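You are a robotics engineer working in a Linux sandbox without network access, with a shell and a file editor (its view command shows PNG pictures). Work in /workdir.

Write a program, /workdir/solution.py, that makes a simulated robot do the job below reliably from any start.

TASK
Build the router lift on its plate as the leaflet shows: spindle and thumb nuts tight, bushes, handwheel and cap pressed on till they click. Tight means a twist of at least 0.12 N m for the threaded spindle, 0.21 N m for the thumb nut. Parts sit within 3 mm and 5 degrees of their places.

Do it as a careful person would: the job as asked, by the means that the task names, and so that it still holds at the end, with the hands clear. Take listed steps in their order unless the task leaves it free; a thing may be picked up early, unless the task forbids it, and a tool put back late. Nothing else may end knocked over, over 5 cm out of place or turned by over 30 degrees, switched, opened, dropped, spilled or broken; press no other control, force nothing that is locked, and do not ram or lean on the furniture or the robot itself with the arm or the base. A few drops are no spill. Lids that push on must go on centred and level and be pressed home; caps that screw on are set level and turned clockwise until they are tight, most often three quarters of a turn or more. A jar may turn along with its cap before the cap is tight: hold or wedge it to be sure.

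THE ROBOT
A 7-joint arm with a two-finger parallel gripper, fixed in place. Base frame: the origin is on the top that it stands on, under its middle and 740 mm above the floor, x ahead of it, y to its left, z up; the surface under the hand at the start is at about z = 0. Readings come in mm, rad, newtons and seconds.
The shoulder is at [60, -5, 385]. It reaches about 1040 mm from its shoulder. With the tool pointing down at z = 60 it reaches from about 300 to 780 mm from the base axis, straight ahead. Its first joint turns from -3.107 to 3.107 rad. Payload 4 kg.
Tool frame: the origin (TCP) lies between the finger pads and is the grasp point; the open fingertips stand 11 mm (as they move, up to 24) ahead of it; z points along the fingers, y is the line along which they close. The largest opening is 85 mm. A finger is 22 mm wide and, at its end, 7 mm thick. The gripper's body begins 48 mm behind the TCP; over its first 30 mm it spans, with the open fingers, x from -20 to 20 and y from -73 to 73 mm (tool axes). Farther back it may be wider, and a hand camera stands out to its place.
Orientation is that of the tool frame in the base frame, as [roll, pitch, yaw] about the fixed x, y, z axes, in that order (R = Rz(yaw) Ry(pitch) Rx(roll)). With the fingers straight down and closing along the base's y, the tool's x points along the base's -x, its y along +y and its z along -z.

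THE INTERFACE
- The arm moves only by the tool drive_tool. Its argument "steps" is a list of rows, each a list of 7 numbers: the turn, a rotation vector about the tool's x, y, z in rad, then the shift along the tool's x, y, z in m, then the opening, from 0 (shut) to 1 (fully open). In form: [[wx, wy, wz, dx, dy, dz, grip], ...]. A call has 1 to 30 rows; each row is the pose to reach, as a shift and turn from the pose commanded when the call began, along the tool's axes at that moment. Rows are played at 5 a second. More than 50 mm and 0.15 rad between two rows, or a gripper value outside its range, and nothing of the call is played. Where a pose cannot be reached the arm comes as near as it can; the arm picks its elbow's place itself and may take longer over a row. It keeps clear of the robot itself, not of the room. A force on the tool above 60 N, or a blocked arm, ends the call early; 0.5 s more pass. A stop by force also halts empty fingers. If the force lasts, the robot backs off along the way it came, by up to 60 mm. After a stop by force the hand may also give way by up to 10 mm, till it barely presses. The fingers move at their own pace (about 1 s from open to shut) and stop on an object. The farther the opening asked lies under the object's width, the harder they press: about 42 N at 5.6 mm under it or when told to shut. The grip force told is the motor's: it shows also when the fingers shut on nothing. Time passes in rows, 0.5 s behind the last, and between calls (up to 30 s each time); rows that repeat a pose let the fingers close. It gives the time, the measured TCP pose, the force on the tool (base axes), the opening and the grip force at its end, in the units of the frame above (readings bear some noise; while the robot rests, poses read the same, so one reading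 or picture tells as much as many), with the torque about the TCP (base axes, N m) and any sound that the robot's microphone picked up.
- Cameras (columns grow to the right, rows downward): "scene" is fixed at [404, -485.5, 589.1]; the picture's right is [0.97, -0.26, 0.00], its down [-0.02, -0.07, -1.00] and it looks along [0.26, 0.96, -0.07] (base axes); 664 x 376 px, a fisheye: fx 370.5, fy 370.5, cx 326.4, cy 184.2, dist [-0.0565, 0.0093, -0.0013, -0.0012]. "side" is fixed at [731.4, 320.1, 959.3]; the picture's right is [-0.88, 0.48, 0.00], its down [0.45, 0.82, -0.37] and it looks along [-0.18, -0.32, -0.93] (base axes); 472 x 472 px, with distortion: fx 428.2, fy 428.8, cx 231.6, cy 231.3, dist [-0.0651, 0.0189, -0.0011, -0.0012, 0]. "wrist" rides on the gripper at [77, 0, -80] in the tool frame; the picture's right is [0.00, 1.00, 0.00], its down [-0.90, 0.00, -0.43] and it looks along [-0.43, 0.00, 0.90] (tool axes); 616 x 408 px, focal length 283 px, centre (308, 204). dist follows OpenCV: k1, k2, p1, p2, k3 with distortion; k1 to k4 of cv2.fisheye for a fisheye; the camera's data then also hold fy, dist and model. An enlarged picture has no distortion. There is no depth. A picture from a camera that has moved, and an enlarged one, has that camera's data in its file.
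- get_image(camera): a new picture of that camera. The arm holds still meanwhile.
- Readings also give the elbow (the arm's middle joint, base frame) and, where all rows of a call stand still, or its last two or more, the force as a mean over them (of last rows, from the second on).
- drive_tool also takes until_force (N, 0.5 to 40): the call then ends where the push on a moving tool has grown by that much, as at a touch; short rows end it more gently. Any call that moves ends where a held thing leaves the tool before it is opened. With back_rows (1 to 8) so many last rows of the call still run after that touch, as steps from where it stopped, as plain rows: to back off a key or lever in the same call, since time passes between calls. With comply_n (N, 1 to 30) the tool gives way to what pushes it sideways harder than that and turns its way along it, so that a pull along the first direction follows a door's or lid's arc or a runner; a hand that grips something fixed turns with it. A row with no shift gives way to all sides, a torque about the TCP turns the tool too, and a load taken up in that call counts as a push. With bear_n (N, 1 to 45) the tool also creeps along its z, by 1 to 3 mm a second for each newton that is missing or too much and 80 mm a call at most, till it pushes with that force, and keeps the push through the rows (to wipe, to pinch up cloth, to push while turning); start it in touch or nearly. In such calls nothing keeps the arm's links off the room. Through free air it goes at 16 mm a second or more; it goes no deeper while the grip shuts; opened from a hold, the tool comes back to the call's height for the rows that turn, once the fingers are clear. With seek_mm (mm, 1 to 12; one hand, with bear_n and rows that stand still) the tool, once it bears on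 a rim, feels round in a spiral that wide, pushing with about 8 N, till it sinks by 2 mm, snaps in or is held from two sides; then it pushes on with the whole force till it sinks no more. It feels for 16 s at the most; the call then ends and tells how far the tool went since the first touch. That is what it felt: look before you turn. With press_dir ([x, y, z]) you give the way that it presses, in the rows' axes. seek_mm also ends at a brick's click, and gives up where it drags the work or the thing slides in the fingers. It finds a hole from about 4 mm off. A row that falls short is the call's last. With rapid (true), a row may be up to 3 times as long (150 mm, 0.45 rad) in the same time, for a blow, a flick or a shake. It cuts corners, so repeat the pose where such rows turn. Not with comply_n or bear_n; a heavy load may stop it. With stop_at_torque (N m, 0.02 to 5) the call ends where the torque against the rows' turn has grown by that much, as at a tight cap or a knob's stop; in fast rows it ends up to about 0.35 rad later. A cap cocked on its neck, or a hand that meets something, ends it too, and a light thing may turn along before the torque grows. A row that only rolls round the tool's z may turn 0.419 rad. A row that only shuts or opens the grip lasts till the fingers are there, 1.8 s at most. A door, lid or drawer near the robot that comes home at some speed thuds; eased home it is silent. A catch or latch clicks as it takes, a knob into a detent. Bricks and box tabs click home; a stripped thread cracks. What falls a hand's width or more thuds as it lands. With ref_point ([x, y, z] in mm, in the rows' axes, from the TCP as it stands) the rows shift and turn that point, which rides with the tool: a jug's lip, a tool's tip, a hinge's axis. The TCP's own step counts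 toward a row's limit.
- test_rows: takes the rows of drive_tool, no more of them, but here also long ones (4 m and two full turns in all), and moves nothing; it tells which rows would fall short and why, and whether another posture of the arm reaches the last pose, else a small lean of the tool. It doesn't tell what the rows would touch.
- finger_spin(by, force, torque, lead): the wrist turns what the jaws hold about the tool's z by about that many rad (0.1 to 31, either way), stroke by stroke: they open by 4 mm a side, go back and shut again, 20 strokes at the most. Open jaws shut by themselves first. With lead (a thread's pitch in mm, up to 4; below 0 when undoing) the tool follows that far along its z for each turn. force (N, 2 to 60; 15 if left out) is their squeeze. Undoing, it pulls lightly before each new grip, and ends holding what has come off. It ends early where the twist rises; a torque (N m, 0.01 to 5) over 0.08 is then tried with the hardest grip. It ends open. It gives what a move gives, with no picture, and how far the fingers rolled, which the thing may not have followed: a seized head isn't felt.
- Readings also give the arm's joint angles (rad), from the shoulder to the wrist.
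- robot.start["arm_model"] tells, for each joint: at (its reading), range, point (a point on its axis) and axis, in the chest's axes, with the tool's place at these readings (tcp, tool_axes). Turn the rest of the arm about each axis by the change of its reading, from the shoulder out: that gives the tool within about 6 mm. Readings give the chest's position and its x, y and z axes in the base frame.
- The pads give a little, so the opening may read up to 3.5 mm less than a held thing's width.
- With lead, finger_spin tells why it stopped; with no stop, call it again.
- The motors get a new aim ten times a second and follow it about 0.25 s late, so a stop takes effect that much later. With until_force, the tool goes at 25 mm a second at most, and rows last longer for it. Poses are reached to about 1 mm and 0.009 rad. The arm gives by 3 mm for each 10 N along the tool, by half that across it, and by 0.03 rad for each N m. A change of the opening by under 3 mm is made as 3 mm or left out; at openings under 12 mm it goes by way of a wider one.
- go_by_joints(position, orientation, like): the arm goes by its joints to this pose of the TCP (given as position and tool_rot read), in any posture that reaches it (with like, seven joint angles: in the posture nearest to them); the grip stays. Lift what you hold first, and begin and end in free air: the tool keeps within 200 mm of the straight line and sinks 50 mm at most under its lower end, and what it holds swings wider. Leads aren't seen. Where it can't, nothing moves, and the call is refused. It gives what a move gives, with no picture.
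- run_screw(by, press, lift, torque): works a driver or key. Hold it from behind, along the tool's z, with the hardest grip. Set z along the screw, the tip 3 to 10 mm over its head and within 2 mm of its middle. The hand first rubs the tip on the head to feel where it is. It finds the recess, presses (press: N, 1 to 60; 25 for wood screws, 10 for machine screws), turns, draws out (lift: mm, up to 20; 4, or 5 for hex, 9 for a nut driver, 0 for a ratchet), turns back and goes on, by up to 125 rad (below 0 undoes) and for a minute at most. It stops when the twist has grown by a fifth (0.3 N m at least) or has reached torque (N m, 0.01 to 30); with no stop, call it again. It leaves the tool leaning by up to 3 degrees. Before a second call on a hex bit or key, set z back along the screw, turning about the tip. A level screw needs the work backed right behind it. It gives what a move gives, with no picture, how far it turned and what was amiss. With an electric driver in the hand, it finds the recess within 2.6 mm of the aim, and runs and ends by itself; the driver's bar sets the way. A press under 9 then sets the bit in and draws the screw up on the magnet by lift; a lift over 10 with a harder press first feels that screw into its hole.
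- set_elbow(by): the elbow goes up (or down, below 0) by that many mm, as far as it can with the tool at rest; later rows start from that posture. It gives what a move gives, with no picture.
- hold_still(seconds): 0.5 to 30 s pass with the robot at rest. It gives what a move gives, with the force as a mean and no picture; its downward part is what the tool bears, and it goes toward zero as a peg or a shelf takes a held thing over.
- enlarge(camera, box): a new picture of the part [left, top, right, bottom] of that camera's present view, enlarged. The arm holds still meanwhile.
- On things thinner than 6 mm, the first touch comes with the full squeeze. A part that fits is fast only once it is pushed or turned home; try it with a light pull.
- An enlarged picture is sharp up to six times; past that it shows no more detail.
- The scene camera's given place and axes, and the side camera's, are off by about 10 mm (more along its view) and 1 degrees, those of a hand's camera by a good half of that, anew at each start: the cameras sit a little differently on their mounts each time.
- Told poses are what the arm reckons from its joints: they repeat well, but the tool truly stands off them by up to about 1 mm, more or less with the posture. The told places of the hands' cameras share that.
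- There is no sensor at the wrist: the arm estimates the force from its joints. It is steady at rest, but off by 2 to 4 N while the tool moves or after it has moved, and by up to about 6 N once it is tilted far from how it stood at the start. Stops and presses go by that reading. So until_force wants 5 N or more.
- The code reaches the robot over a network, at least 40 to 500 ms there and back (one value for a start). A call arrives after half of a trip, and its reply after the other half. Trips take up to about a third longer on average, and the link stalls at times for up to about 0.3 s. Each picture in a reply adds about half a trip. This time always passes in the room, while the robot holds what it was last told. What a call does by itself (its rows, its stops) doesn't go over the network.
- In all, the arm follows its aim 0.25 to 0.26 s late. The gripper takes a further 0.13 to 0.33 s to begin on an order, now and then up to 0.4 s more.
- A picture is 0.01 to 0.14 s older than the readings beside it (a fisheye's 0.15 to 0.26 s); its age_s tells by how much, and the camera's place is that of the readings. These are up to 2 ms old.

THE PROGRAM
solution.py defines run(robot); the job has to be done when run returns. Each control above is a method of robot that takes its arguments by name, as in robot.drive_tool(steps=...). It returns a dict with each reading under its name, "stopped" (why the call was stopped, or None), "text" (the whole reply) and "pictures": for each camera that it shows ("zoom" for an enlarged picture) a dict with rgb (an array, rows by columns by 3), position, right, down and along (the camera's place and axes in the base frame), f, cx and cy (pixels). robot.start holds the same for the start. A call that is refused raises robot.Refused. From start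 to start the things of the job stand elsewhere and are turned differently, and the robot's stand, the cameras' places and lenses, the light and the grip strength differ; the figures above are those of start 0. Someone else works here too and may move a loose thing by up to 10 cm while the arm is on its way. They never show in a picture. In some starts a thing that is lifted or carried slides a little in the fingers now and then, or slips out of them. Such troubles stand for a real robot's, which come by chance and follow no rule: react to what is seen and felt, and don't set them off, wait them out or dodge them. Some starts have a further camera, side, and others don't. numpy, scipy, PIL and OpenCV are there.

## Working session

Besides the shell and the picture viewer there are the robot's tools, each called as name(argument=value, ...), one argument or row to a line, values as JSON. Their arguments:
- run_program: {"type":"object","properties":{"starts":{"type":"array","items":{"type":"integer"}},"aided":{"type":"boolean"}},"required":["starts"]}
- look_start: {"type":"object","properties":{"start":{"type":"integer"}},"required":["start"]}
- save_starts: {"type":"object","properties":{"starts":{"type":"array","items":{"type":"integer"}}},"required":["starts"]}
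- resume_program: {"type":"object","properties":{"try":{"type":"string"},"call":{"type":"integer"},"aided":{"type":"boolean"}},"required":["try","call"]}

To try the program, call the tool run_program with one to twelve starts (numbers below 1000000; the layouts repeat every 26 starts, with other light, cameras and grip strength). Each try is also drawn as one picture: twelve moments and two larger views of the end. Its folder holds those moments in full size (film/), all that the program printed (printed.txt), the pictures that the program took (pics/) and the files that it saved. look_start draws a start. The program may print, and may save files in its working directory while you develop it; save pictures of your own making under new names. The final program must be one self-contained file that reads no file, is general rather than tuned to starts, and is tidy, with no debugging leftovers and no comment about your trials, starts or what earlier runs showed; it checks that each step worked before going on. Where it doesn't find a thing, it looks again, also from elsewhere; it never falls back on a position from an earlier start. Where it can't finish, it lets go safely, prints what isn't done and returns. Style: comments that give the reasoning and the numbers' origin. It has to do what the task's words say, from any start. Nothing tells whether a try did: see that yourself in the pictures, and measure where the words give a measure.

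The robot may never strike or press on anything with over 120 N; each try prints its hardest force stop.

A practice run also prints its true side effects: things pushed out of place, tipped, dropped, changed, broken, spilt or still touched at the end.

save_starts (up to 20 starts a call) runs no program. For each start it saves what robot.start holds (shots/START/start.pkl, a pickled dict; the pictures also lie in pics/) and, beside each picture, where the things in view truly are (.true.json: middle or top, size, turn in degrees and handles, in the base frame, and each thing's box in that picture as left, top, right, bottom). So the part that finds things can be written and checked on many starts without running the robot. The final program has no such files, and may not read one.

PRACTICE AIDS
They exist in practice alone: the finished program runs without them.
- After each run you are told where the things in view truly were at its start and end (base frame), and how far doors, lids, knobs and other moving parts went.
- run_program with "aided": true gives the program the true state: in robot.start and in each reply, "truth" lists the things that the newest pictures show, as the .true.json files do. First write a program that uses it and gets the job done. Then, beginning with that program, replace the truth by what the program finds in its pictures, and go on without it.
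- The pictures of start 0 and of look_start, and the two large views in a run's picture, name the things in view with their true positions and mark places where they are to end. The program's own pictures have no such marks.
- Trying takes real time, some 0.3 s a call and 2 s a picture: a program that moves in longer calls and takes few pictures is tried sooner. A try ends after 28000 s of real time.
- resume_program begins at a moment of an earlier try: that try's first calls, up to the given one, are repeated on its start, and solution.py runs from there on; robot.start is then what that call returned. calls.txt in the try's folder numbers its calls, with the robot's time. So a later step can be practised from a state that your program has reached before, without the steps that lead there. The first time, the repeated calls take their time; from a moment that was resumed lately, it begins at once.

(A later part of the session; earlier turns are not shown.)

```bash
cd /workdir/dev; sed -n 420,824p p5_job.py; cat p6_run.py
```

```text
            pose = refine([above], part, pose, doubts, (1.5, 1, 0.6), axes=axes)
            axes = shift(*centre_of(part, pose))
            pose = sweep(beside, part, pose, (0, 0, 25, 0.15, 0.15, 0), 0.8, axes)
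            pose = refine([above, beside], part, pose, doubts, (1.5, 1, 0.6, 0.4, 0.3), axes=axes)
            shares = np.array([view.share(part, pose) for view in (above, beside)])
            # Of two attitudes that match alike, the one that explains more edges is right.
            sizes = [np.sqrt(len(view.outline_of(part, pose).points)) for view in (above, beside)]
            fits.append(((shares - 0.2) @ sizes, shares.sum(), pose))
        _, shares, pose = max(fits, key=first)
        note("above", above, part, pose, [fit[1] for fit in fits])
        note("beside", beside, part, pose, shares, apply(inverse(self.plate), centre_of(part, pose)), tilt_of(pose))
        return shares, pose, above

    def settled(self, pose):
        """A pose that was seen, mended by what is known: things stand square, and on a floor."""
        part = self.part
        if part.either_way and pose[2, 2] < 0:
            pose = flipped(part, pose)
        if slant(pose) < 0.06 and part.height < 40:
            axes = shift(*centre_of(part, pose))
            pose = axes @ frame(turn=np.cross(pose[:3, 2], UP * np.sign(pose[2, 2]))) @ inverse(axes) @ pose
        floors = self.relief(pose[:3, 3]).floors(apply(pose, part.hull))
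        above = lowest(part, pose) - floors
        off = above[0] if above[0] < 0 else min(above, key=abs)
        return shift(z=-off) @ pose if off < 2 and (off > -2 or above[0] < 0) else pose

    def grasps(self, pose, relief):
        """Ways to take the part as it lies."""
        part, centre, in_kit = self.part, centre_of(self.part, pose), self.in_kit(pose)
        # The fingers close level and across its axis.
        if part.is_bar or slant(pose) > 0.12:
            yaws = (heading(pose) if part.is_bar else np.arctan2(pose[1, 2], pose[0, 2])) + np.array([0, np.pi])
        else:
            yaws = outward(centre) + np.arange(-10, 11) * 0.25
        for yaw in yaws:
            usable = (lean for lean in leans(part.lean, 0.05 if in_kit or part.is_bar else 0.158)
                      if reachable(tool_down(centre + (part.height / 2 + 50) * UP, yaw, lean))
                      and self.comes_down_on(tool_down(centre + 10 * UP, yaw, lean)))
            for lean in islice(usable, 1 if in_kit or part.is_bar else None):
                tool = tool_down((0, 0, 0), yaw, lean)
                standing = upright_lean(inverse(tool) @ pose)
                tilt, next_lean = setting_down(standing)
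                # The tips must stay above its floor both now and when it is set down again.
                next_up = tool[:3, :3] @ tool_down((0, 0, 0), yaw, next_lean)[2, :3]
                floors = [(next_up, (apply(pose, part.hull) @ next_up).min() + 0.7) if tilt else band_floor(part, pose)]
                tool = grasp(part, pose, tool, floors + [(UP, lowest(part, pose) + 0.7)] * (not in_kit))
                rounds = 0 if goes_in(part, standing) else 1 + abs(tilt) / (np.pi / 2)
                failed = any(abs(tool - other)[:3, 3].max() < 8 and abs(tool - other)[:3, :3].max() < 0.3
                             for other in self.failed)
                # Weighed against mm of room: turning the hand, leaning it, further rounds of setting
                # the part down, a tumble as it is set down, and a grasp that has failed before.
                cost = (abs(wrap(yaw - outward(centre))) + 5 * min(abs(standing - part.lean), 1) + 6 * rounds
                        + 20 * abs(wrap(standing + tilt - next_lean)) + 15 * failed)
                for spare in (14, 7):
                    room = relief.room(arm_balls(tool, part.width + spare))
                    yield Grasp(min(room, spare / 1.4) - cost, room, tool, part.width + spare, pose)

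    def in_kit(self, pose):
        return np.linalg.norm(pose[:3, 3] - self.kit[:3, 3]) < 5 and slant(pose) < 0.1

    def come_down(self, ready, opening):
        """Travels to a pose in a place that is less well known, and feels the way down to it."""
        self.travel(self.above(ready), opening)
        if self.arm.feel(ready, 5, 12):
            raise Trouble("something is in the hand's way")

    def drag(self, pose, relief, grasps):
        """Where the fingers have no room round the part, their shut tips bear on its top and draw
        it the shortest way to where they have."""
        arm, part, top = self.arm, self.part, top_of(self.part, pose)
        body = as_balls(apply(pose, part.hull) + 2 * UP)
        hands = [arm_balls(one.tool, one.opening)[::2] for one in grasps[::2]]
        sides, presses = np.arange(16) * np.pi / 8, []
        spots = [top] + [top + 0.6 * part.radius * level(side) for side in sides[::2] if slant(pose) < 0.3]
        for spot, yaw, lean in product(spots, sides, (0, 0.3, 0.6, -0.3)):
            tool = tool_down((0, 0, 0), yaw, lean)
            tool = shift(*spot - apply(tool, (-np.sign(lean) * PAD_HALF, 0, fingertip(0)))) @ tool
            if self.comes_down_on(tool):
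                presses.append((np.linalg.norm(spot - top) / 3 + 5 * abs(lean), tool, arm_balls(tool, 0)))
        presses = sorted(presses, key=lambda press: press[0] - min(relief.room(press[2]), 8))[:30]
        for length, side in product(np.arange(15, 200, 15), sides):
            path = np.arange(0, length + 1, 5)[:, None] * level(side)
            if (min(relief.room(body, way) for way in path) < min(relief.room(body), 0) - 0.7
                    or not any(relief.room(hand, path[-1]) > 6 for hand in hands)):
                continue
            for _, tool, hand in presses:
                if reachable(shift(*path[-1]) @ tool) and min(relief.room(hand, way) for way in path) > 1:
                    self.come_down(shift(z=10) @ tool, 0)
                    touched = arm.feel(shift(z=-8) @ tool, 1.5, 8)
                    note("drag", None, None, None, touched, arm.pose[2, 3] - tool[2, 3], length, wrap(side - self.along), lean_of(tool), arm.reply["ft_force"])
                    with suppress(Trouble):      # leaving the part may be told as a loss of it
                        arm.feel(shift(*path[-1]) @ arm.aim, 3, 15)
                    note("dragged", None, None, None, (arm.pose - tool)[:3, 3], arm.reply["ft_force"])
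                    self.where = shift(*(arm.pose - tool)[:2, 3]) @ pose
                    arm.move(shift(z=15) @ arm.aim, step=5)
                    return
        raise Trouble("the hand can't get at it")

    def pick(self, pose):
        """Takes the part and lifts it off its peg. Tells whether it did, or could only make room."""
        arm, part, relief = self.arm, self.part, self.relief(pose[:3, 3])
        options = list(self.grasps(pose, relief))
        if part.either_way and slant(pose) > 1.2:
            options += self.grasps(flipped(part, pose), relief)
        if not options:
            raise Trouble("it lies out of reach")
        # Two grasps that failed show that there is less room than the map tells.
        free = [one for one in options if one.room > 1 + 2 * len(self.failed)]
        note("grasps", None, None, None, len(options), len(free), max(one.room for one in options))
        if not free and not self.in_kit(pose):
            self.failed = []
            self.drag(pose, relief, options)
            return False
        _, room, grip, opening, pose = max(free or options, key=first)
        self.failed.append(grip)
        depth = top_of(part, pose)[2] - tips_height(grip, part.width)
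        note("plan", None, None, None, room, opening - part.width, wrap(heading(grip) - self.along), lean_of(grip), depth)
        ready = shift(z=depth + 20) @ grip
        if self.in_kit(pose):
            self.travel(ready, opening)
        else:
            self.come_down(ready, opening)
        # A last look: it may have been moved meanwhile.
        share, seen = self.fit_standing(self.look_at_top(part, pose, 6), part, pose, 3, [self.top_view])
        if share < 0.25:
            raise Trouble("it is no longer where it was seen")
        grip = (seen @ inverse(pose) if part.is_bar else shift(*(seen - pose)[:3, 3])) @ grip
        arm.move(shift(z=depth + 4) @ grip)
        if arm.feel(grip, 3):
            # The height of a part that lies askew is less sure, so there the touch tells the floor.
            note("met", None, None, None, arm.pose[2, 3] - grip[2, 3], arm.reply["ft_force"])
            if arm.pose[2, 3] > grip[2, 3] + (2 if slant(pose) < 0.12 else min(depth - 3, 6)):
                raise Trouble("the fingers met something")
            arm.move(shift(z=fingertip(part.width) - fingertip(arm.opening) + 0.5) @ arm.aim)
        # Off its peg, which keeps it round, the full squeeze would close the rubber's hole by 4 mm.
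        arm.set_opening(part.width - 1.8 if part is BUFFER and not self.in_kit(pose) else 0)
        note("gripped", None, None, None, arm.width, arm.reply["gripper_force"], lean_of(grip), depth, heading(grip) - self.along)
        if arm.width < part.width / 2:
            raise Trouble("the fingers shut on nothing")
        self.failed = []
        # The pads square it and bring it to their middle.
        hold = inverse(arm.pose) @ seen
        middle = apply(hold, (*part.middle, np.mean(part.band)))
        across = hold[:3, 1] * np.sign(hold[1, 1]) if part.is_bar else (0, 1, 0) - hold[:3, 2] * hold[1, 2]
        self.hold = frame(middle * (1, 0, 1), np.cross(across, (0, 1, 0))) @ shift(*-middle) @ hold
        self.taken_at, arm.dropped, self.tight = arm.aim, False, False
        arm.move(shift(z=32) @ arm.aim, step=8)
        return True

    def foot(self):
        return (self.arm.pose @ self.hold)[2, 3] - self.board

    def release(self):
        self.where = self.kit if self.arm.dropped else self.arm.pose @ self.hold
        self.hold = None
        self.arm.set_opening(self.part.width + 10)

    def lower_and_release(self, goal):
        """Sets the held part down, at a pose of the tool or where it touches first."""
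        self.travel(shift(z=30) @ goal)
        self.arm.feel(shift(z=-4) @ goal, 1.5, 5)
        self.release()
        self.arm.move(shift(z=30) @ self.arm.aim, step=8)

    def set_aside(self):
        """Sets the held part on the spare spot, as near to upright as the tool may lean. The arm
        then reaches in from the plate's +x side, and a lying part's top points there."""
        tilt, lean = setting_down(upright_lean(self.hold))
        backwards = lean > 0.3 or lean > -0.3 and tilt > 0
        goal = tool_down((0, 0, 0), self.along + np.pi * backwards, lean)
        pose = goal @ self.hold
        foot = np.r_[centre_of(self.part, pose)[:2], lowest(self.part, pose)]
        self.lower_and_release(shift(*(self.on_plate(*SPARE)[:3, 3] - foot)) @ goal)

    def let_go(self):
        """After trouble: puts a part that is still held back where it was, and opens."""
        arm = self.arm
        if self.hold is not None and not arm.dropped and arm.width > self.part.width / 2:
            with suppress(Trouble):
                self.lower_and_release(self.taken_at)
        if self.hold is not None:
            self.release()
        arm.set_opening(max(arm.opening, self.part.width + 10))


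# ---------------------------------------------------------------- building


class Builder(Hand):
    """Puts the parts in their places and makes them fast."""

    def tool_for(self, target):
        """The tool's pose that stands the held part on a target. Towards the ends of the row the
        hand turns outwards by 45 degrees, which keeps it off both the row and the router's hole."""
        if self.part.is_bar:
            poses = [target @ spin(turn) @ inverse(self.hold) for turn in (0, np.pi)[:1 + self.part.either_way]]
            return min(poses, key=lambda pose: abs(wrap(heading(pose) - outward(pose[:, 3]))))
        tilt = tool_down((0, 0, 0), self.work_yaw(), upright_lean(self.hold))
        return shift(*(target[:3, 3] - apply(tilt, self.hold[:3, 3]))) @ tilt

    def work_yaw(self):
        return self.front + np.sign(self.step.x) * np.pi / 4

    def line_up(self, mouth, trust):
        """Holds the part over and behind the mouth, where the camera sees both: how the part sits
        in the fingers, as it may have slid, and where the mouth is, which is returned."""
        arm, part, guide = self.arm, self.part, self.step.guide
        back = 0 if part.is_bar else part.radius + guide.mouth_radius + 3
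        self.travel(self.tool_for(shift(*(20 * UP - back * level(self.work_yaw()))) @ mouth))
        views = [arm.look(apply(arm.pose @ self.hold, part.hull), 9)]
        guess = views[0].tool @ self.hold
        axes = frame(apply(guess, (*part.middle, np.mean(part.band))), views[0].tool[:3, :3])
        doubts = (3, 0.7, 3, 0.02 if part.is_bar else 0.01, 0.1, 0.02 if part.is_bar else 0)
        # Bare steel shows faint edges, so a slide is believed only if it fits better by `trust`.
        pose = refine(views, part, guess, np.multiply(doubts, (0.3, 1, 0.3, 1, 0.1, 1)), (1, 0.6, 0.4, 0.3), guess, axes)
        fits = [(views[0].share(part, pose) + trust, pose)]
        for spans, pitch in (((4, 1, 4, 0, 0.04, 0), 0.5), ((10, 1, 10, 0, 0.25, 0), 1.0)):
            pose = sweep(views[0], part, guess, spans, pitch, axes)
            pose = refine(views, part, pose, doubts, (1.5, 1, 0.6, 0.4, 0.3), guess, axes)
            fits.append((views[0].share(part, pose), pose))
        _, pose = max(fits, key=first)
        note("held " + part.name, views[0], part, pose, [fit[0] for fit in fits], (inverse(axes) @ pose @ inverse(guess) @ axes)[:3, 3], turn_of(inverse(axes) @ pose @ inverse(guess) @ axes), arm.width)
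        if views[0].share(part, pose) < 0.33:
            raise Trouble("it doesn't show in the fingers")
        if not part.is_bar:
            rim = circle(guide.mouth_radius, 0).points
            views.append(arm.look(np.vstack([apply(mouth, rim), pose[:3, 3]]), 9))
            pose = refine(views, part, pose, np.multiply(doubts, (0.3, 1, 0.3, 1, 0.2, 1)), (0.4, 0.3), axes=axes)
            share, seen = self.fit_standing(views[1], guide, mouth @ shift(z=-guide.height), 5)
            if share > 0.4:
                mouth = shift(*(seen - mouth)[:2, 3]) @ mouth
        self.hold = inverse(views[0].tool) @ pose
        return mouth

    def is_down(self):
        """Whether the held part has got to its rest, or the fingertips to where they would then be."""
        tips = tips_height(self.arm.pose, self.part.width) - self.board
        return min(self.foot(), tips - self.part.deepest) < self.step.rest + min(3, 0.6 * (self.step.mouth - self.step.rest))

    def insert(self):
        """Brings the held part in at the mouth and down to its rest."""
        arm, step = self.arm, self.step
        mouth = self.on_plate(step.x, 0, step.mouth)
        for trust in (0.1, 0.03, 0):
            mouth = self.line_up(mouth, trust)
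            arm.move(self.tool_for(shift(z=20) @ mouth), self.tool_for(shift(z=4) @ shift(*np.r_[INJECT(self), 0]) @ mouth), step=15)
            # Slowly through the mouth, then faster.
            touched = arm.feel(shift(z=-min(11, step.mouth + 6 - step.rest)) @ arm.aim, 1.3)
            note("entry", None, None, None, touched, self.foot(), (arm.pose @ self.hold)[:2, 3] - mouth[:2, 3], arm.reply["ft_force"])
            for _ in range(3):
                if not touched:
                    touched = arm.feel(shift(z=step.rest - 1.5 - self.foot()) @ arm.aim, 3, 10)
                    note("down", None, None, None, touched, self.foot(), arm.reply["ft_force"])
                if self.is_down():
                    return mouth
                stuck = self.foot()
                arm.seek()
                note("seek", None, None, None, stuck, self.foot(), (arm.pose @ self.hold)[:2, 3] - mouth[:2, 3], arm.reply["ft_force"])
                touched = self.is_down()
                if not touched and self.foot() > stuck - 0.7:
                    break
        raise Trouble("it finds no way in")

    def press(self, axis):
        """Presses the part home with the fingertips, till it clicks. Push fits take up to 30 N."""
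        arm, opening = self.arm, self.step.press
        top = np.r_[axis[:2], self.place[2, 3] + self.part.height + fingertip(opening)]
        ready = tool_down(top + 10 * UP, self.work_yaw())
        self.hand_over(shift(z=12) @ ready)
        arm.opening = opening
        for force in (30, 40, 40):
            arm.move(ready, step=10)
            arm.feel(shift(z=-10 - 0.5 * force) @ ready, 1.2, force)
            note("press", None, None, None, arm.pose[2, 3] - top[2], arm.reply["ft_force"], arm.clicked)
            with suppress(Trouble):      # leaving the part may be told as a loss of it
                arm.move(ready, step=5)
            if arm.clicked:
                return
        raise Trouble("it doesn't click")

    def hand_over(self, goal):
        """Takes the open hand to a pose over the part: directly, if it has just let go of it."""
        arm = self.arm
        if np.linalg.norm((arm.aim - goal)[:3, 3]) < 70:
            arm.move(at_height(arm.aim, goal[2, 3] + 5), goal, step=12)
        else:
            self.travel(goal, self.part.width + 10)

    def start_thread(self, mouth):
        """Turns a part that is held off the tool's axis a quarter turn about its own, so that its
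        thread holds it while the hand grips anew."""
        arm, pitch = self.arm, self.step.thread.pitch
        axis, start = shift(*mouth[:3, 3]), shift(z=-1) @ arm.aim
        arm.play([axis @ shift(z=-pitch * turn / (2 * np.pi)) @ spin(-turn) @ inverse(axis) @ start
                  for turn in np.arange(0, 1.6, 0.1)])

    def screw(self, pose):
        """Turns the part, which stands at this pose, clockwise till it is tight."""
        arm, part, (pitch, least) = self.arm, self.part, self.step.thread
        if self.hold is None:
            grip = grasp(part, pose, tool_down((0, 0, 0), self.work_yaw()), [band_floor(part, pose)])
            self.hand_over(shift(z=part.band[1] - part.band[0] + 8) @ grip)
            if arm.feel(grip, 3) and arm.pose[2, 3] > grip[2, 3] + 2:
                raise Trouble("the fingers met something")
        self.hold, self.where = None, pose
        for _ in range(6):
            reply = arm.call("finger_spin", by=31, force=40, torque=1.4 * least, lead=pitch)
            arm.opening = arm.width
            note("spun", None, None, None, reply["stopped"], arm.pose[2, 3], reply["fingers rolled"])
            reached = re.search(r"about ([\d.]+) N m", reply["stopped"] or "")
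            if "torque asked for" in (reply["stopped"] or "") or reached and float(reached[1]) > 1.2 * least:
                self.tight = True
                return
        raise Trouble("it doesn't get tight")

    def is_seated(self):
        """Looks from the side, where its height shows, and if need be from two more."""
        part, place = self.part, self.place
        for turn in (0, 0.8, -0.8):
            self.go_beside(centre_of(part, place), self.front + turn)
            view = self.look_at_top(part, place, 10)
            pose = sweep(view, part, place, (1, 1, 6, 0, 0, 0), 0.4)
            pose = refine([view], part, pose, (0.5, 0.5, 4, 0, 0, 0.02 if part.is_bar else 0), prior=place)
            off = (inverse(place) @ pose)[:3, 3]
            note("seated " + part.name, view, part, pose, view.share(part, pose), off)
            if view.share(part, pose) > 0.35 and abs(off[2]) < 2:
                return True
        return False

    def straighten_rod(self, x):
        """The rods have play in their bosses, and tightening the spindle leans them. Shutting the
        fingers on a rod's top at its true place stands it up, so that the bridge finds it."""
        place = self.on_plate(x, 0, 10)
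        for _ in range(3):
            rod = self.sight(ROD, place)
            if rod is None or np.linalg.norm((rod - place)[:2, 3]) < 1.1:
                return
            yaw = np.arctan2(*(rod - place)[1::-1, 3]) + np.pi / 2
            yaw = min(yaw, yaw + np.pi, key=lambda angle: abs(wrap(angle - self.front)))
            grip = tool_down(apply(place, (0, 0, ROD.height - 8 + fingertip(ROD.width))), yaw)
            self.travel(shift(z=16) @ grip, 30)
            self.arm.feel(grip, 3)
            self.arm.set_opening(0)
            self.arm.set_opening(30)

    def ready_for_bridge(self):
        """The bridge goes over both studs with 0.6 mm to spare, and the plate has play in its
        fixture: takes the plate's pose anew from the studs, and stands the rods up."""
        studs = [self.sight(STUD, self.on_plate(x)) for x in (-STUD_X, STUD_X)]
        if all(stud is not None for stud in studs):
            left, right = (stud[:3, 3] for stud in studs)
            note("studs", None, None, None, (left + right) / 2 - self.plate[:3, 3], np.arctan2(*(right - left)[1::-1]) - self.along)
            self.plate = frame((*((left + right) / 2)[:2], self.board), (0, 0, np.arctan2(*(right - left)[1::-1])))
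        self.straighten_rod(-ROD_X)
        self.straighten_rod(ROD_X)

    def attempt(self, pose):
        """One go with the part that lies at this pose. Tells whether it is in its place and fast."""
        step, part = self.step, self.part
        off = top_of(part, pose) - top_of(part, self.place)
        is_on = np.linalg.norm(off[:2]) < 2.5 and tilt_of(pose) < 0.05 and off[2] < step.rest - step.seat + 2.5
        if not is_on or not (step.press is not None or step.thread) and off[2] > 2:
            if not self.pick(pose):
                return False
            lean = upright_lean(self.hold)
            if not goes_in(part, lean):
                self.set_aside()
                return False
            mouth = self.insert()
            pose = at_height(mouth, self.board + self.foot())
            askew = slant(self.arm.aim) > 0.03 or np.linalg.norm((self.arm.aim - mouth)[:2, 3]) > 1.2
            if step.thread and askew and abs(lean) < 0.35:
                self.start_thread(mouth)
            if not step.thread or askew:
                self.release()
            if step.thread and abs(lean) >= 0.35:
                return False
        if step.thread and not self.tight:
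            self.screw(pose)
        if step.press is not None and not self.arm.clicked:
            self.press(pose[:3, 3])
        self.where = self.place
        return self.is_seated()

    def install(self, number):
        """Does one step. Whatever goes amiss, the part is looked for anew and the step taken up
        from how it lies; standing up a fallen part takes up to five of these rounds."""
        self.begin(number)
        trouble = "it doesn't sit in its place"
        for count in range(12):
            try:
                if self.part is BRIDGE and (count == 0 or "way in" in trouble):
                    self.ready_for_bridge()
                pose = next((pose for pose in self.sightings(count) if pose is not None), None)
                if pose is None:
                    trouble = "it is nowhere to be seen"
                    break
                self.where = pose
                if self.attempt(pose):
                    return
            except Trouble as reason:
                say("TROUBLE", reason)
                trouble = str(reason)
                self.let_go()
        raise Trouble(trouble)


def run(robot):
    arm, done = Arm(robot), 0
    try:
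        arm.move(at_height(arm.pose, HIGH))
        builder = Builder(arm, calibrate(arm, find_plate(arm)))
        while done < len(STEPS):
            builder.install(done)
            done += 1
    except Trouble as reason:
        print(f"Stopped, because {reason}. Not done:", ", ".join(step.part.name for step in STEPS[done:]))
    else:
        print("The router lift is built.")
    with suppress(Trouble):
        arm.move(within_reach(at_height(arm.aim, max(arm.aim[2, 3], 260))), overhead(arm.aim))
```

```bash
cd /workdir/dev; cat p2_vision.py p3_plate.py
```

```text
# ---------------------------------------------------------------- seeing: edges against outlines

# An outline with fewer points in the picture than this fits anywhere.
FEWEST_POINTS = 20


class Outline:
    """Points on a thing's sharp edges, with the edges' directions."""

    def __init__(self, points, tangents):
        self.points, self.tangents = np.asarray(points, float), np.asarray(tangents, float)

    def moved(self, pose):
        return Outline(apply(pose, self.points), self.tangents @ pose[:3, :3].T)

    def only(self, keep):
        return Outline(self.points[keep], self.tangents[keep])

    def seen_from(self, eye):
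        return self


def circle(radius, z, x=0.0, y=0.0):
    count = int(np.clip(4 * radius, 32, 80))
    angle = (np.arange(count) + 0.5) * 2 * np.pi / count
    cos, sin, flat = np.cos(angle), np.sin(angle), np.zeros(count)
    return Outline(np.c_[x + radius * cos, y + radius * sin, z + flat], np.c_[-sin, cos, flat])


def line(start, end, spacing):
    start, end = np.array(start, float), np.array(end, float)
    length = np.linalg.norm(end - start)
    count = max(2, int(length / spacing))
    share = (np.arange(count)[:, None] + 0.5) / count
    return Outline(start + share * (end - start), np.tile((end - start) / length, (count, 1)))


def polygon(corners, z, spacing=4.0):
    return join(line((*corners[k - 1], z), (*corners[k], z), spacing) for k in range(len(corners)))


def rectangle(x0, x1, y0, y1, z):
    return polygon([(x0, y0), (x1, y0), (x1, y1), (x0, y1)], z)


def join(outlines):
    outlines = list(outlines)
    return Outline(np.vstack([one.points for one in outlines]), np.vstack([one.tangents for one in outlines]))


def blur(image, sigma):
    return cv2.GaussianBlur(image, (0, 0), sigma)


def sample(image, pixels):
    """Values between pixels; zero outside the image."""
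    flat = pixels.reshape(-1, pixels.shape[-2], 2).astype(np.float32)
    values = cv2.remap(image, flat[..., 0], flat[..., 1], cv2.INTER_LINEAR)
    return values.reshape(pixels.shape[:-1] + image.shape[2:])


def peaks(image, count, apart):
    """The highest values of an image, so many pixels apart, as (value, (column, row))."""
    image = image.copy()
    for _ in range(count):
        _, value, _, pixel = cv2.minMaxLoc(image)
        cv2.circle(image, pixel, apart, -1e9, -1)
        yield value, pixel


def stitched(one, other, axis):
    """Two pictures side by side, the second's exposure matched to the first's along the seam."""
    gain = np.median((one.take(-1, axis) + 1.0) / (other.take(0, axis) + 1.0), axis=0)
    return np.concatenate([one, (other * gain).clip(0, 255).astype(np.uint8)], axis)


def edge_field(tones):
    """Each pixel's edge as (cos, sin) of twice its direction, scaled by the contrast round about.
    So faint and strong edges count alike, and it doesn't matter which side is the brighter: on
    bare metal that changes with every view. Also returns the gradient that grain alone makes."""
    gx, gy = (cv2.Sobel(tones, cv2.CV_32F, dx, 1 - dx, scale=0.125) for dx in (1, 0))
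    xx, yy, xy = (gx * gx).sum(2), (gy * gy).sum(2), (gx * gy).sum(2)
    energy = xx + yy
    grain = max(float(np.sqrt(np.median(np.append(energy[energy > 0], 0)))), 0.015)
    field = np.dstack([xx - yy, 2 * xy]) / (blur(energy, 2.5) + (3 * grain) ** 2)[..., None]
    return field.astype(np.float32), grain


def doubled(normals):
    return np.c_[normals[:, 0] ** 2 - normals[:, 1] ** 2, 2 * normals[:, 0] * normals[:, 1]]


class View:
    """One picture of the hand camera, with the tool's pose at that moment."""

    def __init__(self, picture, mount):
        self.rgb = picture["rgb"]
        axes = np.array([picture["right"], picture["down"], picture["along"]], float).T
        # The picture tells its pose more finely than the joint readings do.
        self.tool = frame(picture["position"], Rotation.from_matrix(axes).as_matrix()) @ inverse(TOLD_MOUNT)
        self.camera = self.tool @ mount
        self.focal = picture["f"]
        self.centre = np.array([picture["cx"], picture["cy"]]) - 0.5
        # The root evens out the grain of dark and bright places.
        self.tones = blur(np.sqrt(self.rgb.astype(np.float32) + 4), 0.9)
        self.field, self.grain = edge_field(self.tones)
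        self.news = np.ones(self.rgb.shape[:2], np.float32)

    def project(self, points, camera=None):
        seen = apply(inverse(self.camera if camera is None else camera), points)
        return seen[..., :2] / np.maximum(seen[..., 2:], 1.0) * self.focal + self.centre

    def on_plane(self, pixels, z):
        """The points of a level plane that show at these pixels."""
        slopes = (np.asarray(pixels) - self.centre) / self.focal
        rays = slopes @ self.camera[:3, :2].T + self.camera[:3, 2]
        return self.camera[:3, 3] + rays * (z - self.camera[2, 3]) / rays[..., 2:]

    def changes_since(self, before, z):
        """Compares this picture with an earlier one from the same place. `news` then tells where
        edges have come or gone; returns pixels amid those places, the plainest first."""
        height, width = self.rgb.shape[:2]
        pixels = np.dstack(np.meshgrid(np.arange(width), np.arange(height)))
        # Details only, as the exposure varies. The hand is back within 2 mm of its place: the
        # room is matched by way of the plane, and the fingers, which go along, as they are.
        now, then = (view.tones - blur(view.tones, 4) for view in (self, before))
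        excess, slack = np.inf, np.ones((3, 3), np.uint8)
        for old in (sample(then, before.project(self.on_plane(pixels, z))), then):
            beyond = np.maximum(now - cv2.dilate(old, slack), cv2.erode(old, slack) - now).clip(0)
            excess = np.minimum(excess, blur(np.linalg.norm(beyond, axis=2), 2))
        # In units of 0.25 tones, which grain and faint shadows stay under.
        excess = (excess - 3 * np.median(excess)) / 0.25
        self.news = cv2.dilate(excess.clip(0, 1), np.ones((7, 7), np.uint8))
        amount = blur((excess - 1).clip(0, 4), 10)
        return [pixel for score, pixel in peaks(amount, 40, 50) if score > 0.2]

    def inside(self, pixels, border=3):
        height, width = self.rgb.shape[:2]
        return ((pixels >= border) & (pixels < (width - border, height - border))).all(-1)

    def pixels_per_mm(self, points):
        return self.focal / max(float(np.median(apply(inverse(self.camera), points)[..., 2])), 20.0)

    def outline_of(self, thing, pose):
        """The edges of a thing at this pose that lie in the picture, in its own frame.
        Edges that run towards the camera have no direction there and are left out."""
        eye = apply(inverse(pose), self.camera[:3, 3])
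        outline = thing.seen_from(eye)
        rays = outline.points - eye
        across = abs((rays * outline.tangents).sum(1)) < 0.96 * np.linalg.norm(rays, axis=1)
        return outline.only(across & self.inside(self.project(apply(pose, outline.points))))

    def trace(self, outline):
        """Where an outline (base frame) shows, and its unit normals there."""
        pixels = self.project(outline.points)
        along = self.project(outline.points + 0.1 * outline.tangents) - pixels
        along /= np.linalg.norm(along, axis=1, keepdims=True) + 1e-12
        return pixels, np.c_[along[:, 1], -along[:, 0]]

    def edges_near(self, outline, reach):
        """For each point the clearest edge within `reach` mm that runs its way:
        (where, normal, whether there is one)."""
        pixels, normals = self.trace(outline)
        span = max(reach * self.pixels_per_mm(outline.points), 1.5)
        offsets = np.arange(-np.ceil(span) - 1, np.ceil(span) + 1.1, 0.5)
        probes = pixels[:, None] + normals[:, None] * offsets[:, None]
        slope = np.linalg.norm(np.gradient(sample(self.tones, probes), 0.5, axis=1), axis=2)
        aligned = (sample(self.field, probes) * doubled(normals)[:, None]).sum(2)
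        left, middle, right = slope[:, :-2], slope[:, 1:-1], slope[:, 2:]
        peak = (middle >= left) & (middle > right) & (middle > 2.5 * self.grain) & (aligned[:, 1:-1] > 0.2)
        worth = np.sqrt(middle) * peak * np.exp(-(offsets[1:-1] / span) ** 2) * (abs(offsets[1:-1]) <= span)
        rows, best = np.arange(len(pixels)), worth.argmax(1)
        a, b, c = left[rows, best], middle[rows, best], right[rows, best]
        offset = offsets[1:-1][best] + 0.25 * np.clip((a - c) / (a - 2 * b + c - 1e-9), -1, 1)
        found = (worth[rows, best] > 0) & self.inside(pixels, span + 3)
        return pixels + normals * offset[:, None], normals, found

    def share(self, thing, pose):
        """How much of a thing's outline lies on edges, to a quarter of a mm or a pixel."""
        outline = self.outline_of(thing, pose).moved(pose)
        if len(outline.points) < FEWEST_POINTS:
            return 0.0
        near = max(0.25 * self.pixels_per_mm(outline.points), 0.8)
        edges, _, found = self.edges_near(outline, 0.3)
        return float(np.mean(found & (np.linalg.norm(edges - self.project(outline.points), axis=1) < near)))

    def from_above(self, centre, half, grid):
        """The edge field of a square of the level plane through `centre`, as a map."""
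        steps = np.arange(-half, half + 1) * grid
        x, y = np.meshgrid(centre[0] + steps, centre[1] + steps)
        pixels = self.project(np.dstack([x, y, np.full(x.shape, centre[2])]))
        fine = self.pixels_per_mm([centre]) * grid
        tones = sample(blur(self.tones, 0.4 * fine) if fine > 1.5 else self.tones, pixels)
        valid = cv2.erode(self.inside(pixels).astype(np.uint8), np.ones((5, 5), np.uint8))
        field = blur(edge_field(tones)[0] * (valid * sample(self.news, pixels))[..., None], 0.8)
        return field / np.maximum(np.linalg.norm(field, axis=2, keepdims=True), 1)


def nudged(pose, change, axes=None):
    """A pose shifted along, and turned about, the axes of a frame (its own, if none is given)."""
    axes = pose if axes is None else axes
    return axes @ frame(change[:3], change[3:]) @ inverse(axes) @ pose


def softened(misses, knee):
    """Misses for least squares: beyond the knee they grow only slowly, so wrong edges weigh little."""
    return np.sign(misses) * np.sqrt(np.log1p((misses / knee) ** 2)) * knee


def minimise(costs, values, rounds=15):
    """Least squares in steps from the given values, which are in units of their expected errors."""
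    return values + least_squares(lambda step: costs(values + step), np.zeros(len(values)), max_nfev=rounds).x


def scan(view, thing, attitudes, centre, span, grid, count):
    """The best places for a thing within `span` of a centre, as (score, pose). Each attitude is
    a pose of the thing about that centre; its outline, cast from the camera onto the level plane
    through the centre, is slid over the picture's map of that plane."""
    eye, stencils = view.camera[:3, 3], []
    for attitude in attitudes:
        pose = shift(*centre) @ attitude
        outline = thing.seen_from(apply(inverse(pose), eye)).moved(pose)
        here, ahead = (eye[:2] + (points - eye)[:, :2] * (centre[2] - eye[2]) / (points - eye)[:, 2:]
                       for points in (outline.points, outline.points + outline.tangents))
        # An edge weighs as much as it is long on the map.
        weights = -doubled(ahead - here) / (np.linalg.norm(ahead - here, axis=1, keepdims=True) + 1e-6)
        stencils.append((np.round((here - centre[:2]) / grid).astype(int), weights))
    margin, half = max(int(abs(cells).max()) for cells, _ in stencils), int(span / grid)
    field = view.from_above(centre, half + margin, grid)
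    best = np.full((2 * half + 1,) * 2, -np.inf, np.float32)
    which = np.zeros(best.shape, int)
    for index, (cells, weights) in enumerate(stencils):
        stencil = np.zeros((2 * margin + 1, 2 * margin + 1, 2), np.float32)
        np.add.at(stencil, (cells[:, 1] + margin, cells[:, 0] + margin), weights)
        # Edges that fall together count once. A cell counts for the pose by what it shows above
        # the 0.3 that clutter gives, so that neither large nor small outlines are favoured.
        stencil /= np.maximum(np.linalg.norm(stencil, axis=2, keepdims=True), 1)
        score = cv2.matchTemplate(field, stencil, cv2.TM_CCORR) - 0.3 * np.linalg.norm(stencil, axis=2).sum()
        which[score > best] = index
        best = np.maximum(best, score)
    return [(score, shift((column - half) * grid, (row - half) * grid) @ shift(*centre) @ attitudes[which[row, column]])
            for score, (column, row) in peaks(best, count, 3)]


def sweep(view, thing, pose, spans, pitch, axes=None):
    """Tries a thing's outline on a grid of nudges of its pose, up to `spans` (3 shifts, 3 turns),
    so fine that its points move by `pitch` mm from one to the next. Returns the best pose."""
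    outline = view.outline_of(thing, pose)
    if len(outline.points) < FEWEST_POINTS:
        return pose
    pixels, normals = view.trace(outline.moved(pose))
    scale = view.pixels_per_mm(apply(pose, outline.points))
    motions, grids = [], []
    for axis in np.flatnonzero(spans):
        change = np.eye(6)[axis] * spans[axis]
        motion = (view.project(apply(nudged(pose, change, axes), outline.points))
                  - view.project(apply(nudged(pose, -change, axes), outline.points))) / 2
        steps = int(np.ceil(np.linalg.norm(motion, axis=1).max() / scale / pitch))
        motions.append(motion / spans[axis])
        grids.append(np.linspace(-spans[axis], spans[axis], 2 * steps + 1))
    changes = np.stack(np.meshgrid(*grids), -1).reshape(-1, len(grids))
    field = blur(view.field, max(0.6 * pitch * scale, 0.5))
    wanted, motions = doubled(normals), np.array(motions)
    scores = np.concatenate([
        (sample(field, pixels + np.tensordot(changes[k:k + 4000], motions, 1)) * wanted).sum((1, 2))
        for k in range(0, len(changes), 4000)])
    best = np.zeros(6)
    best[np.flatnonzero(spans)] = changes[scores.argmax()]
    return nudged(pose, best, axes)


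def refine(views, thing, pose, doubts, reaches=(0.6, 0.4, 0.3), prior=None, axes=None):
    """Fits a thing's pose to the edges near its outline, within shrinking reaches (mm). `doubts`
    tells how far each of the six nudges may be expected to go from the prior pose (0: not at all)."""
    doubts = np.asarray(doubts, float)
    free = np.flatnonzero(doubts)
    prior = pose if prior is None else prior
    axes = prior if axes is None else axes

    def posed(values):
        change = np.zeros(6)
        change[free] = values * doubts[free]
        return nudged(prior, change, axes)

    away = inverse(axes) @ pose @ inverse(prior) @ axes
    values = np.r_[away[:3, 3], turn_of(away)][free] / doubts[free]
    for reach in reaches:
        pose, sights = posed(values), []
        for view in views:
            outline = view.outline_of(thing, pose)
            if len(outline.points) >= FEWEST_POINTS:
                edges, normals, found = view.edges_near(outline.moved(pose), reach)
                scale = view.pixels_per_mm(apply(pose, outline.points))
                sights.append((view, outline.points[found], edges[found], normals[found] / scale))

        def costs(trial):
            # A point that misses by 0.3 mm costs as much as a nudge by one doubt.
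            moved = posed(trial)
            misses = [((view.project(apply(moved, points)) - edges) * normals).sum(1)
                      for view, points, edges, normals in sights]
            return np.concatenate([softened(miss, reach / 3) / 0.3 for miss in misses] + [trial])

        values = minimise(costs, values)
    return posed(values)


# ---------------------------------------------------------------- the plate and the camera's mount
# Sizes were measured with the hand camera. The plate's frame has its origin on the spindle's
# axis, level with the board that the kit lies on; x runs along the row of studs and bosses, and
# y points away from the router's hole, towards the leaflet.

BOARD_Z, PLATE_TOP = 20.0, 10.0
ROD_X, STUD_X = 60.0, 105.0
PLATE_RINGS = join([circle(20.1, PLATE_TOP, 0, -52), circle(13.3, 22), circle(16.4, 22)]
                   + [circle(radius, 30, x) for x in (-ROD_X, ROD_X) for radius in (6.25, 19.35)])
PLATE = join([PLATE_RINGS, rectangle(-125, 125, -100, 35, PLATE_TOP)])


def plate_in(view, spot):
    """The likeliest pose of the plate in a picture from high above a spot, as (share, pose)."""
    attitudes = [frame((0, 0, -PLATE_TOP), (0, 0, yaw)) for yaw in np.radians(np.arange(0, 360, 2))]
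    fits = []
    for _, rough in scan(view, PLATE, attitudes, np.r_[spot, BOARD_Z + PLATE_TOP], 350, 2.5, 5):
        pose = refine([view], PLATE, rough, (10, 10, 10, 0, 0, 0.05), (8, 5, 3, 2))
        fits.append((view.share(PLATE, pose), pose))
    return max(fits, key=first)


def find_plate(arm):
    """The plate's rough pose. Looks from further places until it shows."""
    for azimuth, radius in ((0, 540), (0.5, 520), (-0.5, 520), (0, 400), (0, 650), (1.1, 500), (-1.1, 500)):
        spot = radius * level(azimuth)[:2]
        arm.go_plainly(tool_down((*spot, HIGH), azimuth, 0.3))
        view = arm.look()
        share, pose = plate_in(view, spot)
        note("plate", view, PLATE, pose, share)
        if share > 0.45:
            return pose
    raise Trouble("the plate is not to be seen")


def calibrate(arm, plate):
    """Finds the hand camera's true mount (it is off by up to 10 mm) and the plate's exact pose.
    Turning the hand shows the camera's place across the tool, a second height its direction,
    and leaning its place along the tool. Returns the plate's pose."""
    # Expected errors: the mount's as told; the plate's of a first sight, but it lies level.
    doubts = np.array([8, 8, 8, 0.02, 0.02, 0.02, 30, 30, 10, 0.002, 0.002, 0.1])
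    state, sights = np.zeros(12), []

    def unpack(values):
        return nudged(TOLD_MOUNT, values[:6] * doubts[:6]), nudged(plate, values[6:] * doubts[6:])

    def costs(values):
        mount, pose = unpack(values)
        points = apply(pose, PLATE.points)
        misses = np.concatenate([((view.project(points, view.tool @ mount) - edges) * normals).sum(1)[found] / scale
                                 for view, scale, edges, normals, found in sights])
        return np.r_[softened(misses, 0.4) / 1.2, values]

    ahead = np.arctan2(plate[1, 3], plate[0, 3])
    stations = ((0, 290, 0), (1.5, 290, 0), (1.5, 185, 0), (0.75, 185, 0.4), (0, 185, 0),
                (0, 200, -0.3), (-0.75, 185, 0.4), (-1.5, 185, 0), (-1.5, 290, 0))
    for yaw, height, lean in stations:
        pose = unpack(state)[1]
        spot = apply(pose, (0, -20, height)) - height * np.tan(lean) / 2 * level(ahead + yaw)
        arm.move(tool_down(spot, ahead + yaw, lean))
        known = len(sights) > 2
        view = arm.look(apply(pose, PLATE_RINGS.points), 8 if known else 25)
        seen = sweep(view, PLATE, pose, (6, 6, 0, 0, 0, 0) if known else (24, 24, 0, 0, 0, 0.03), 1.0)
        seen = refine([view], PLATE, seen, (3, 3, 8, 0.02, 0.02, 0.02), (2.5, 1.5, 0.8, 0.5))
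        seen = refine([view], PLATE_RINGS, seen, (1, 1, 1, 0.005, 0.005, 0.005), (0.5,))
        note("calib", view, PLATE, seen, view.share(PLATE_RINGS, seen), (inverse(pose) @ seen)[:3, 3])
        if view.share(PLATE_RINGS, seen) > 0.35:
            placed = PLATE.moved(seen)
            sights.append((view, view.pixels_per_mm(placed.points), *view.edges_near(placed, 0.5)))
            state = minimise(costs, state, 25)
            arm.mount = unpack(state)[0]
    if len(sights) < 6:
        raise Trouble("the plate shows too poorly to calibrate the camera")
    plate = unpack(state)[1]
    return frame(plate[:3, 3], (0, 0, heading(plate)))
```

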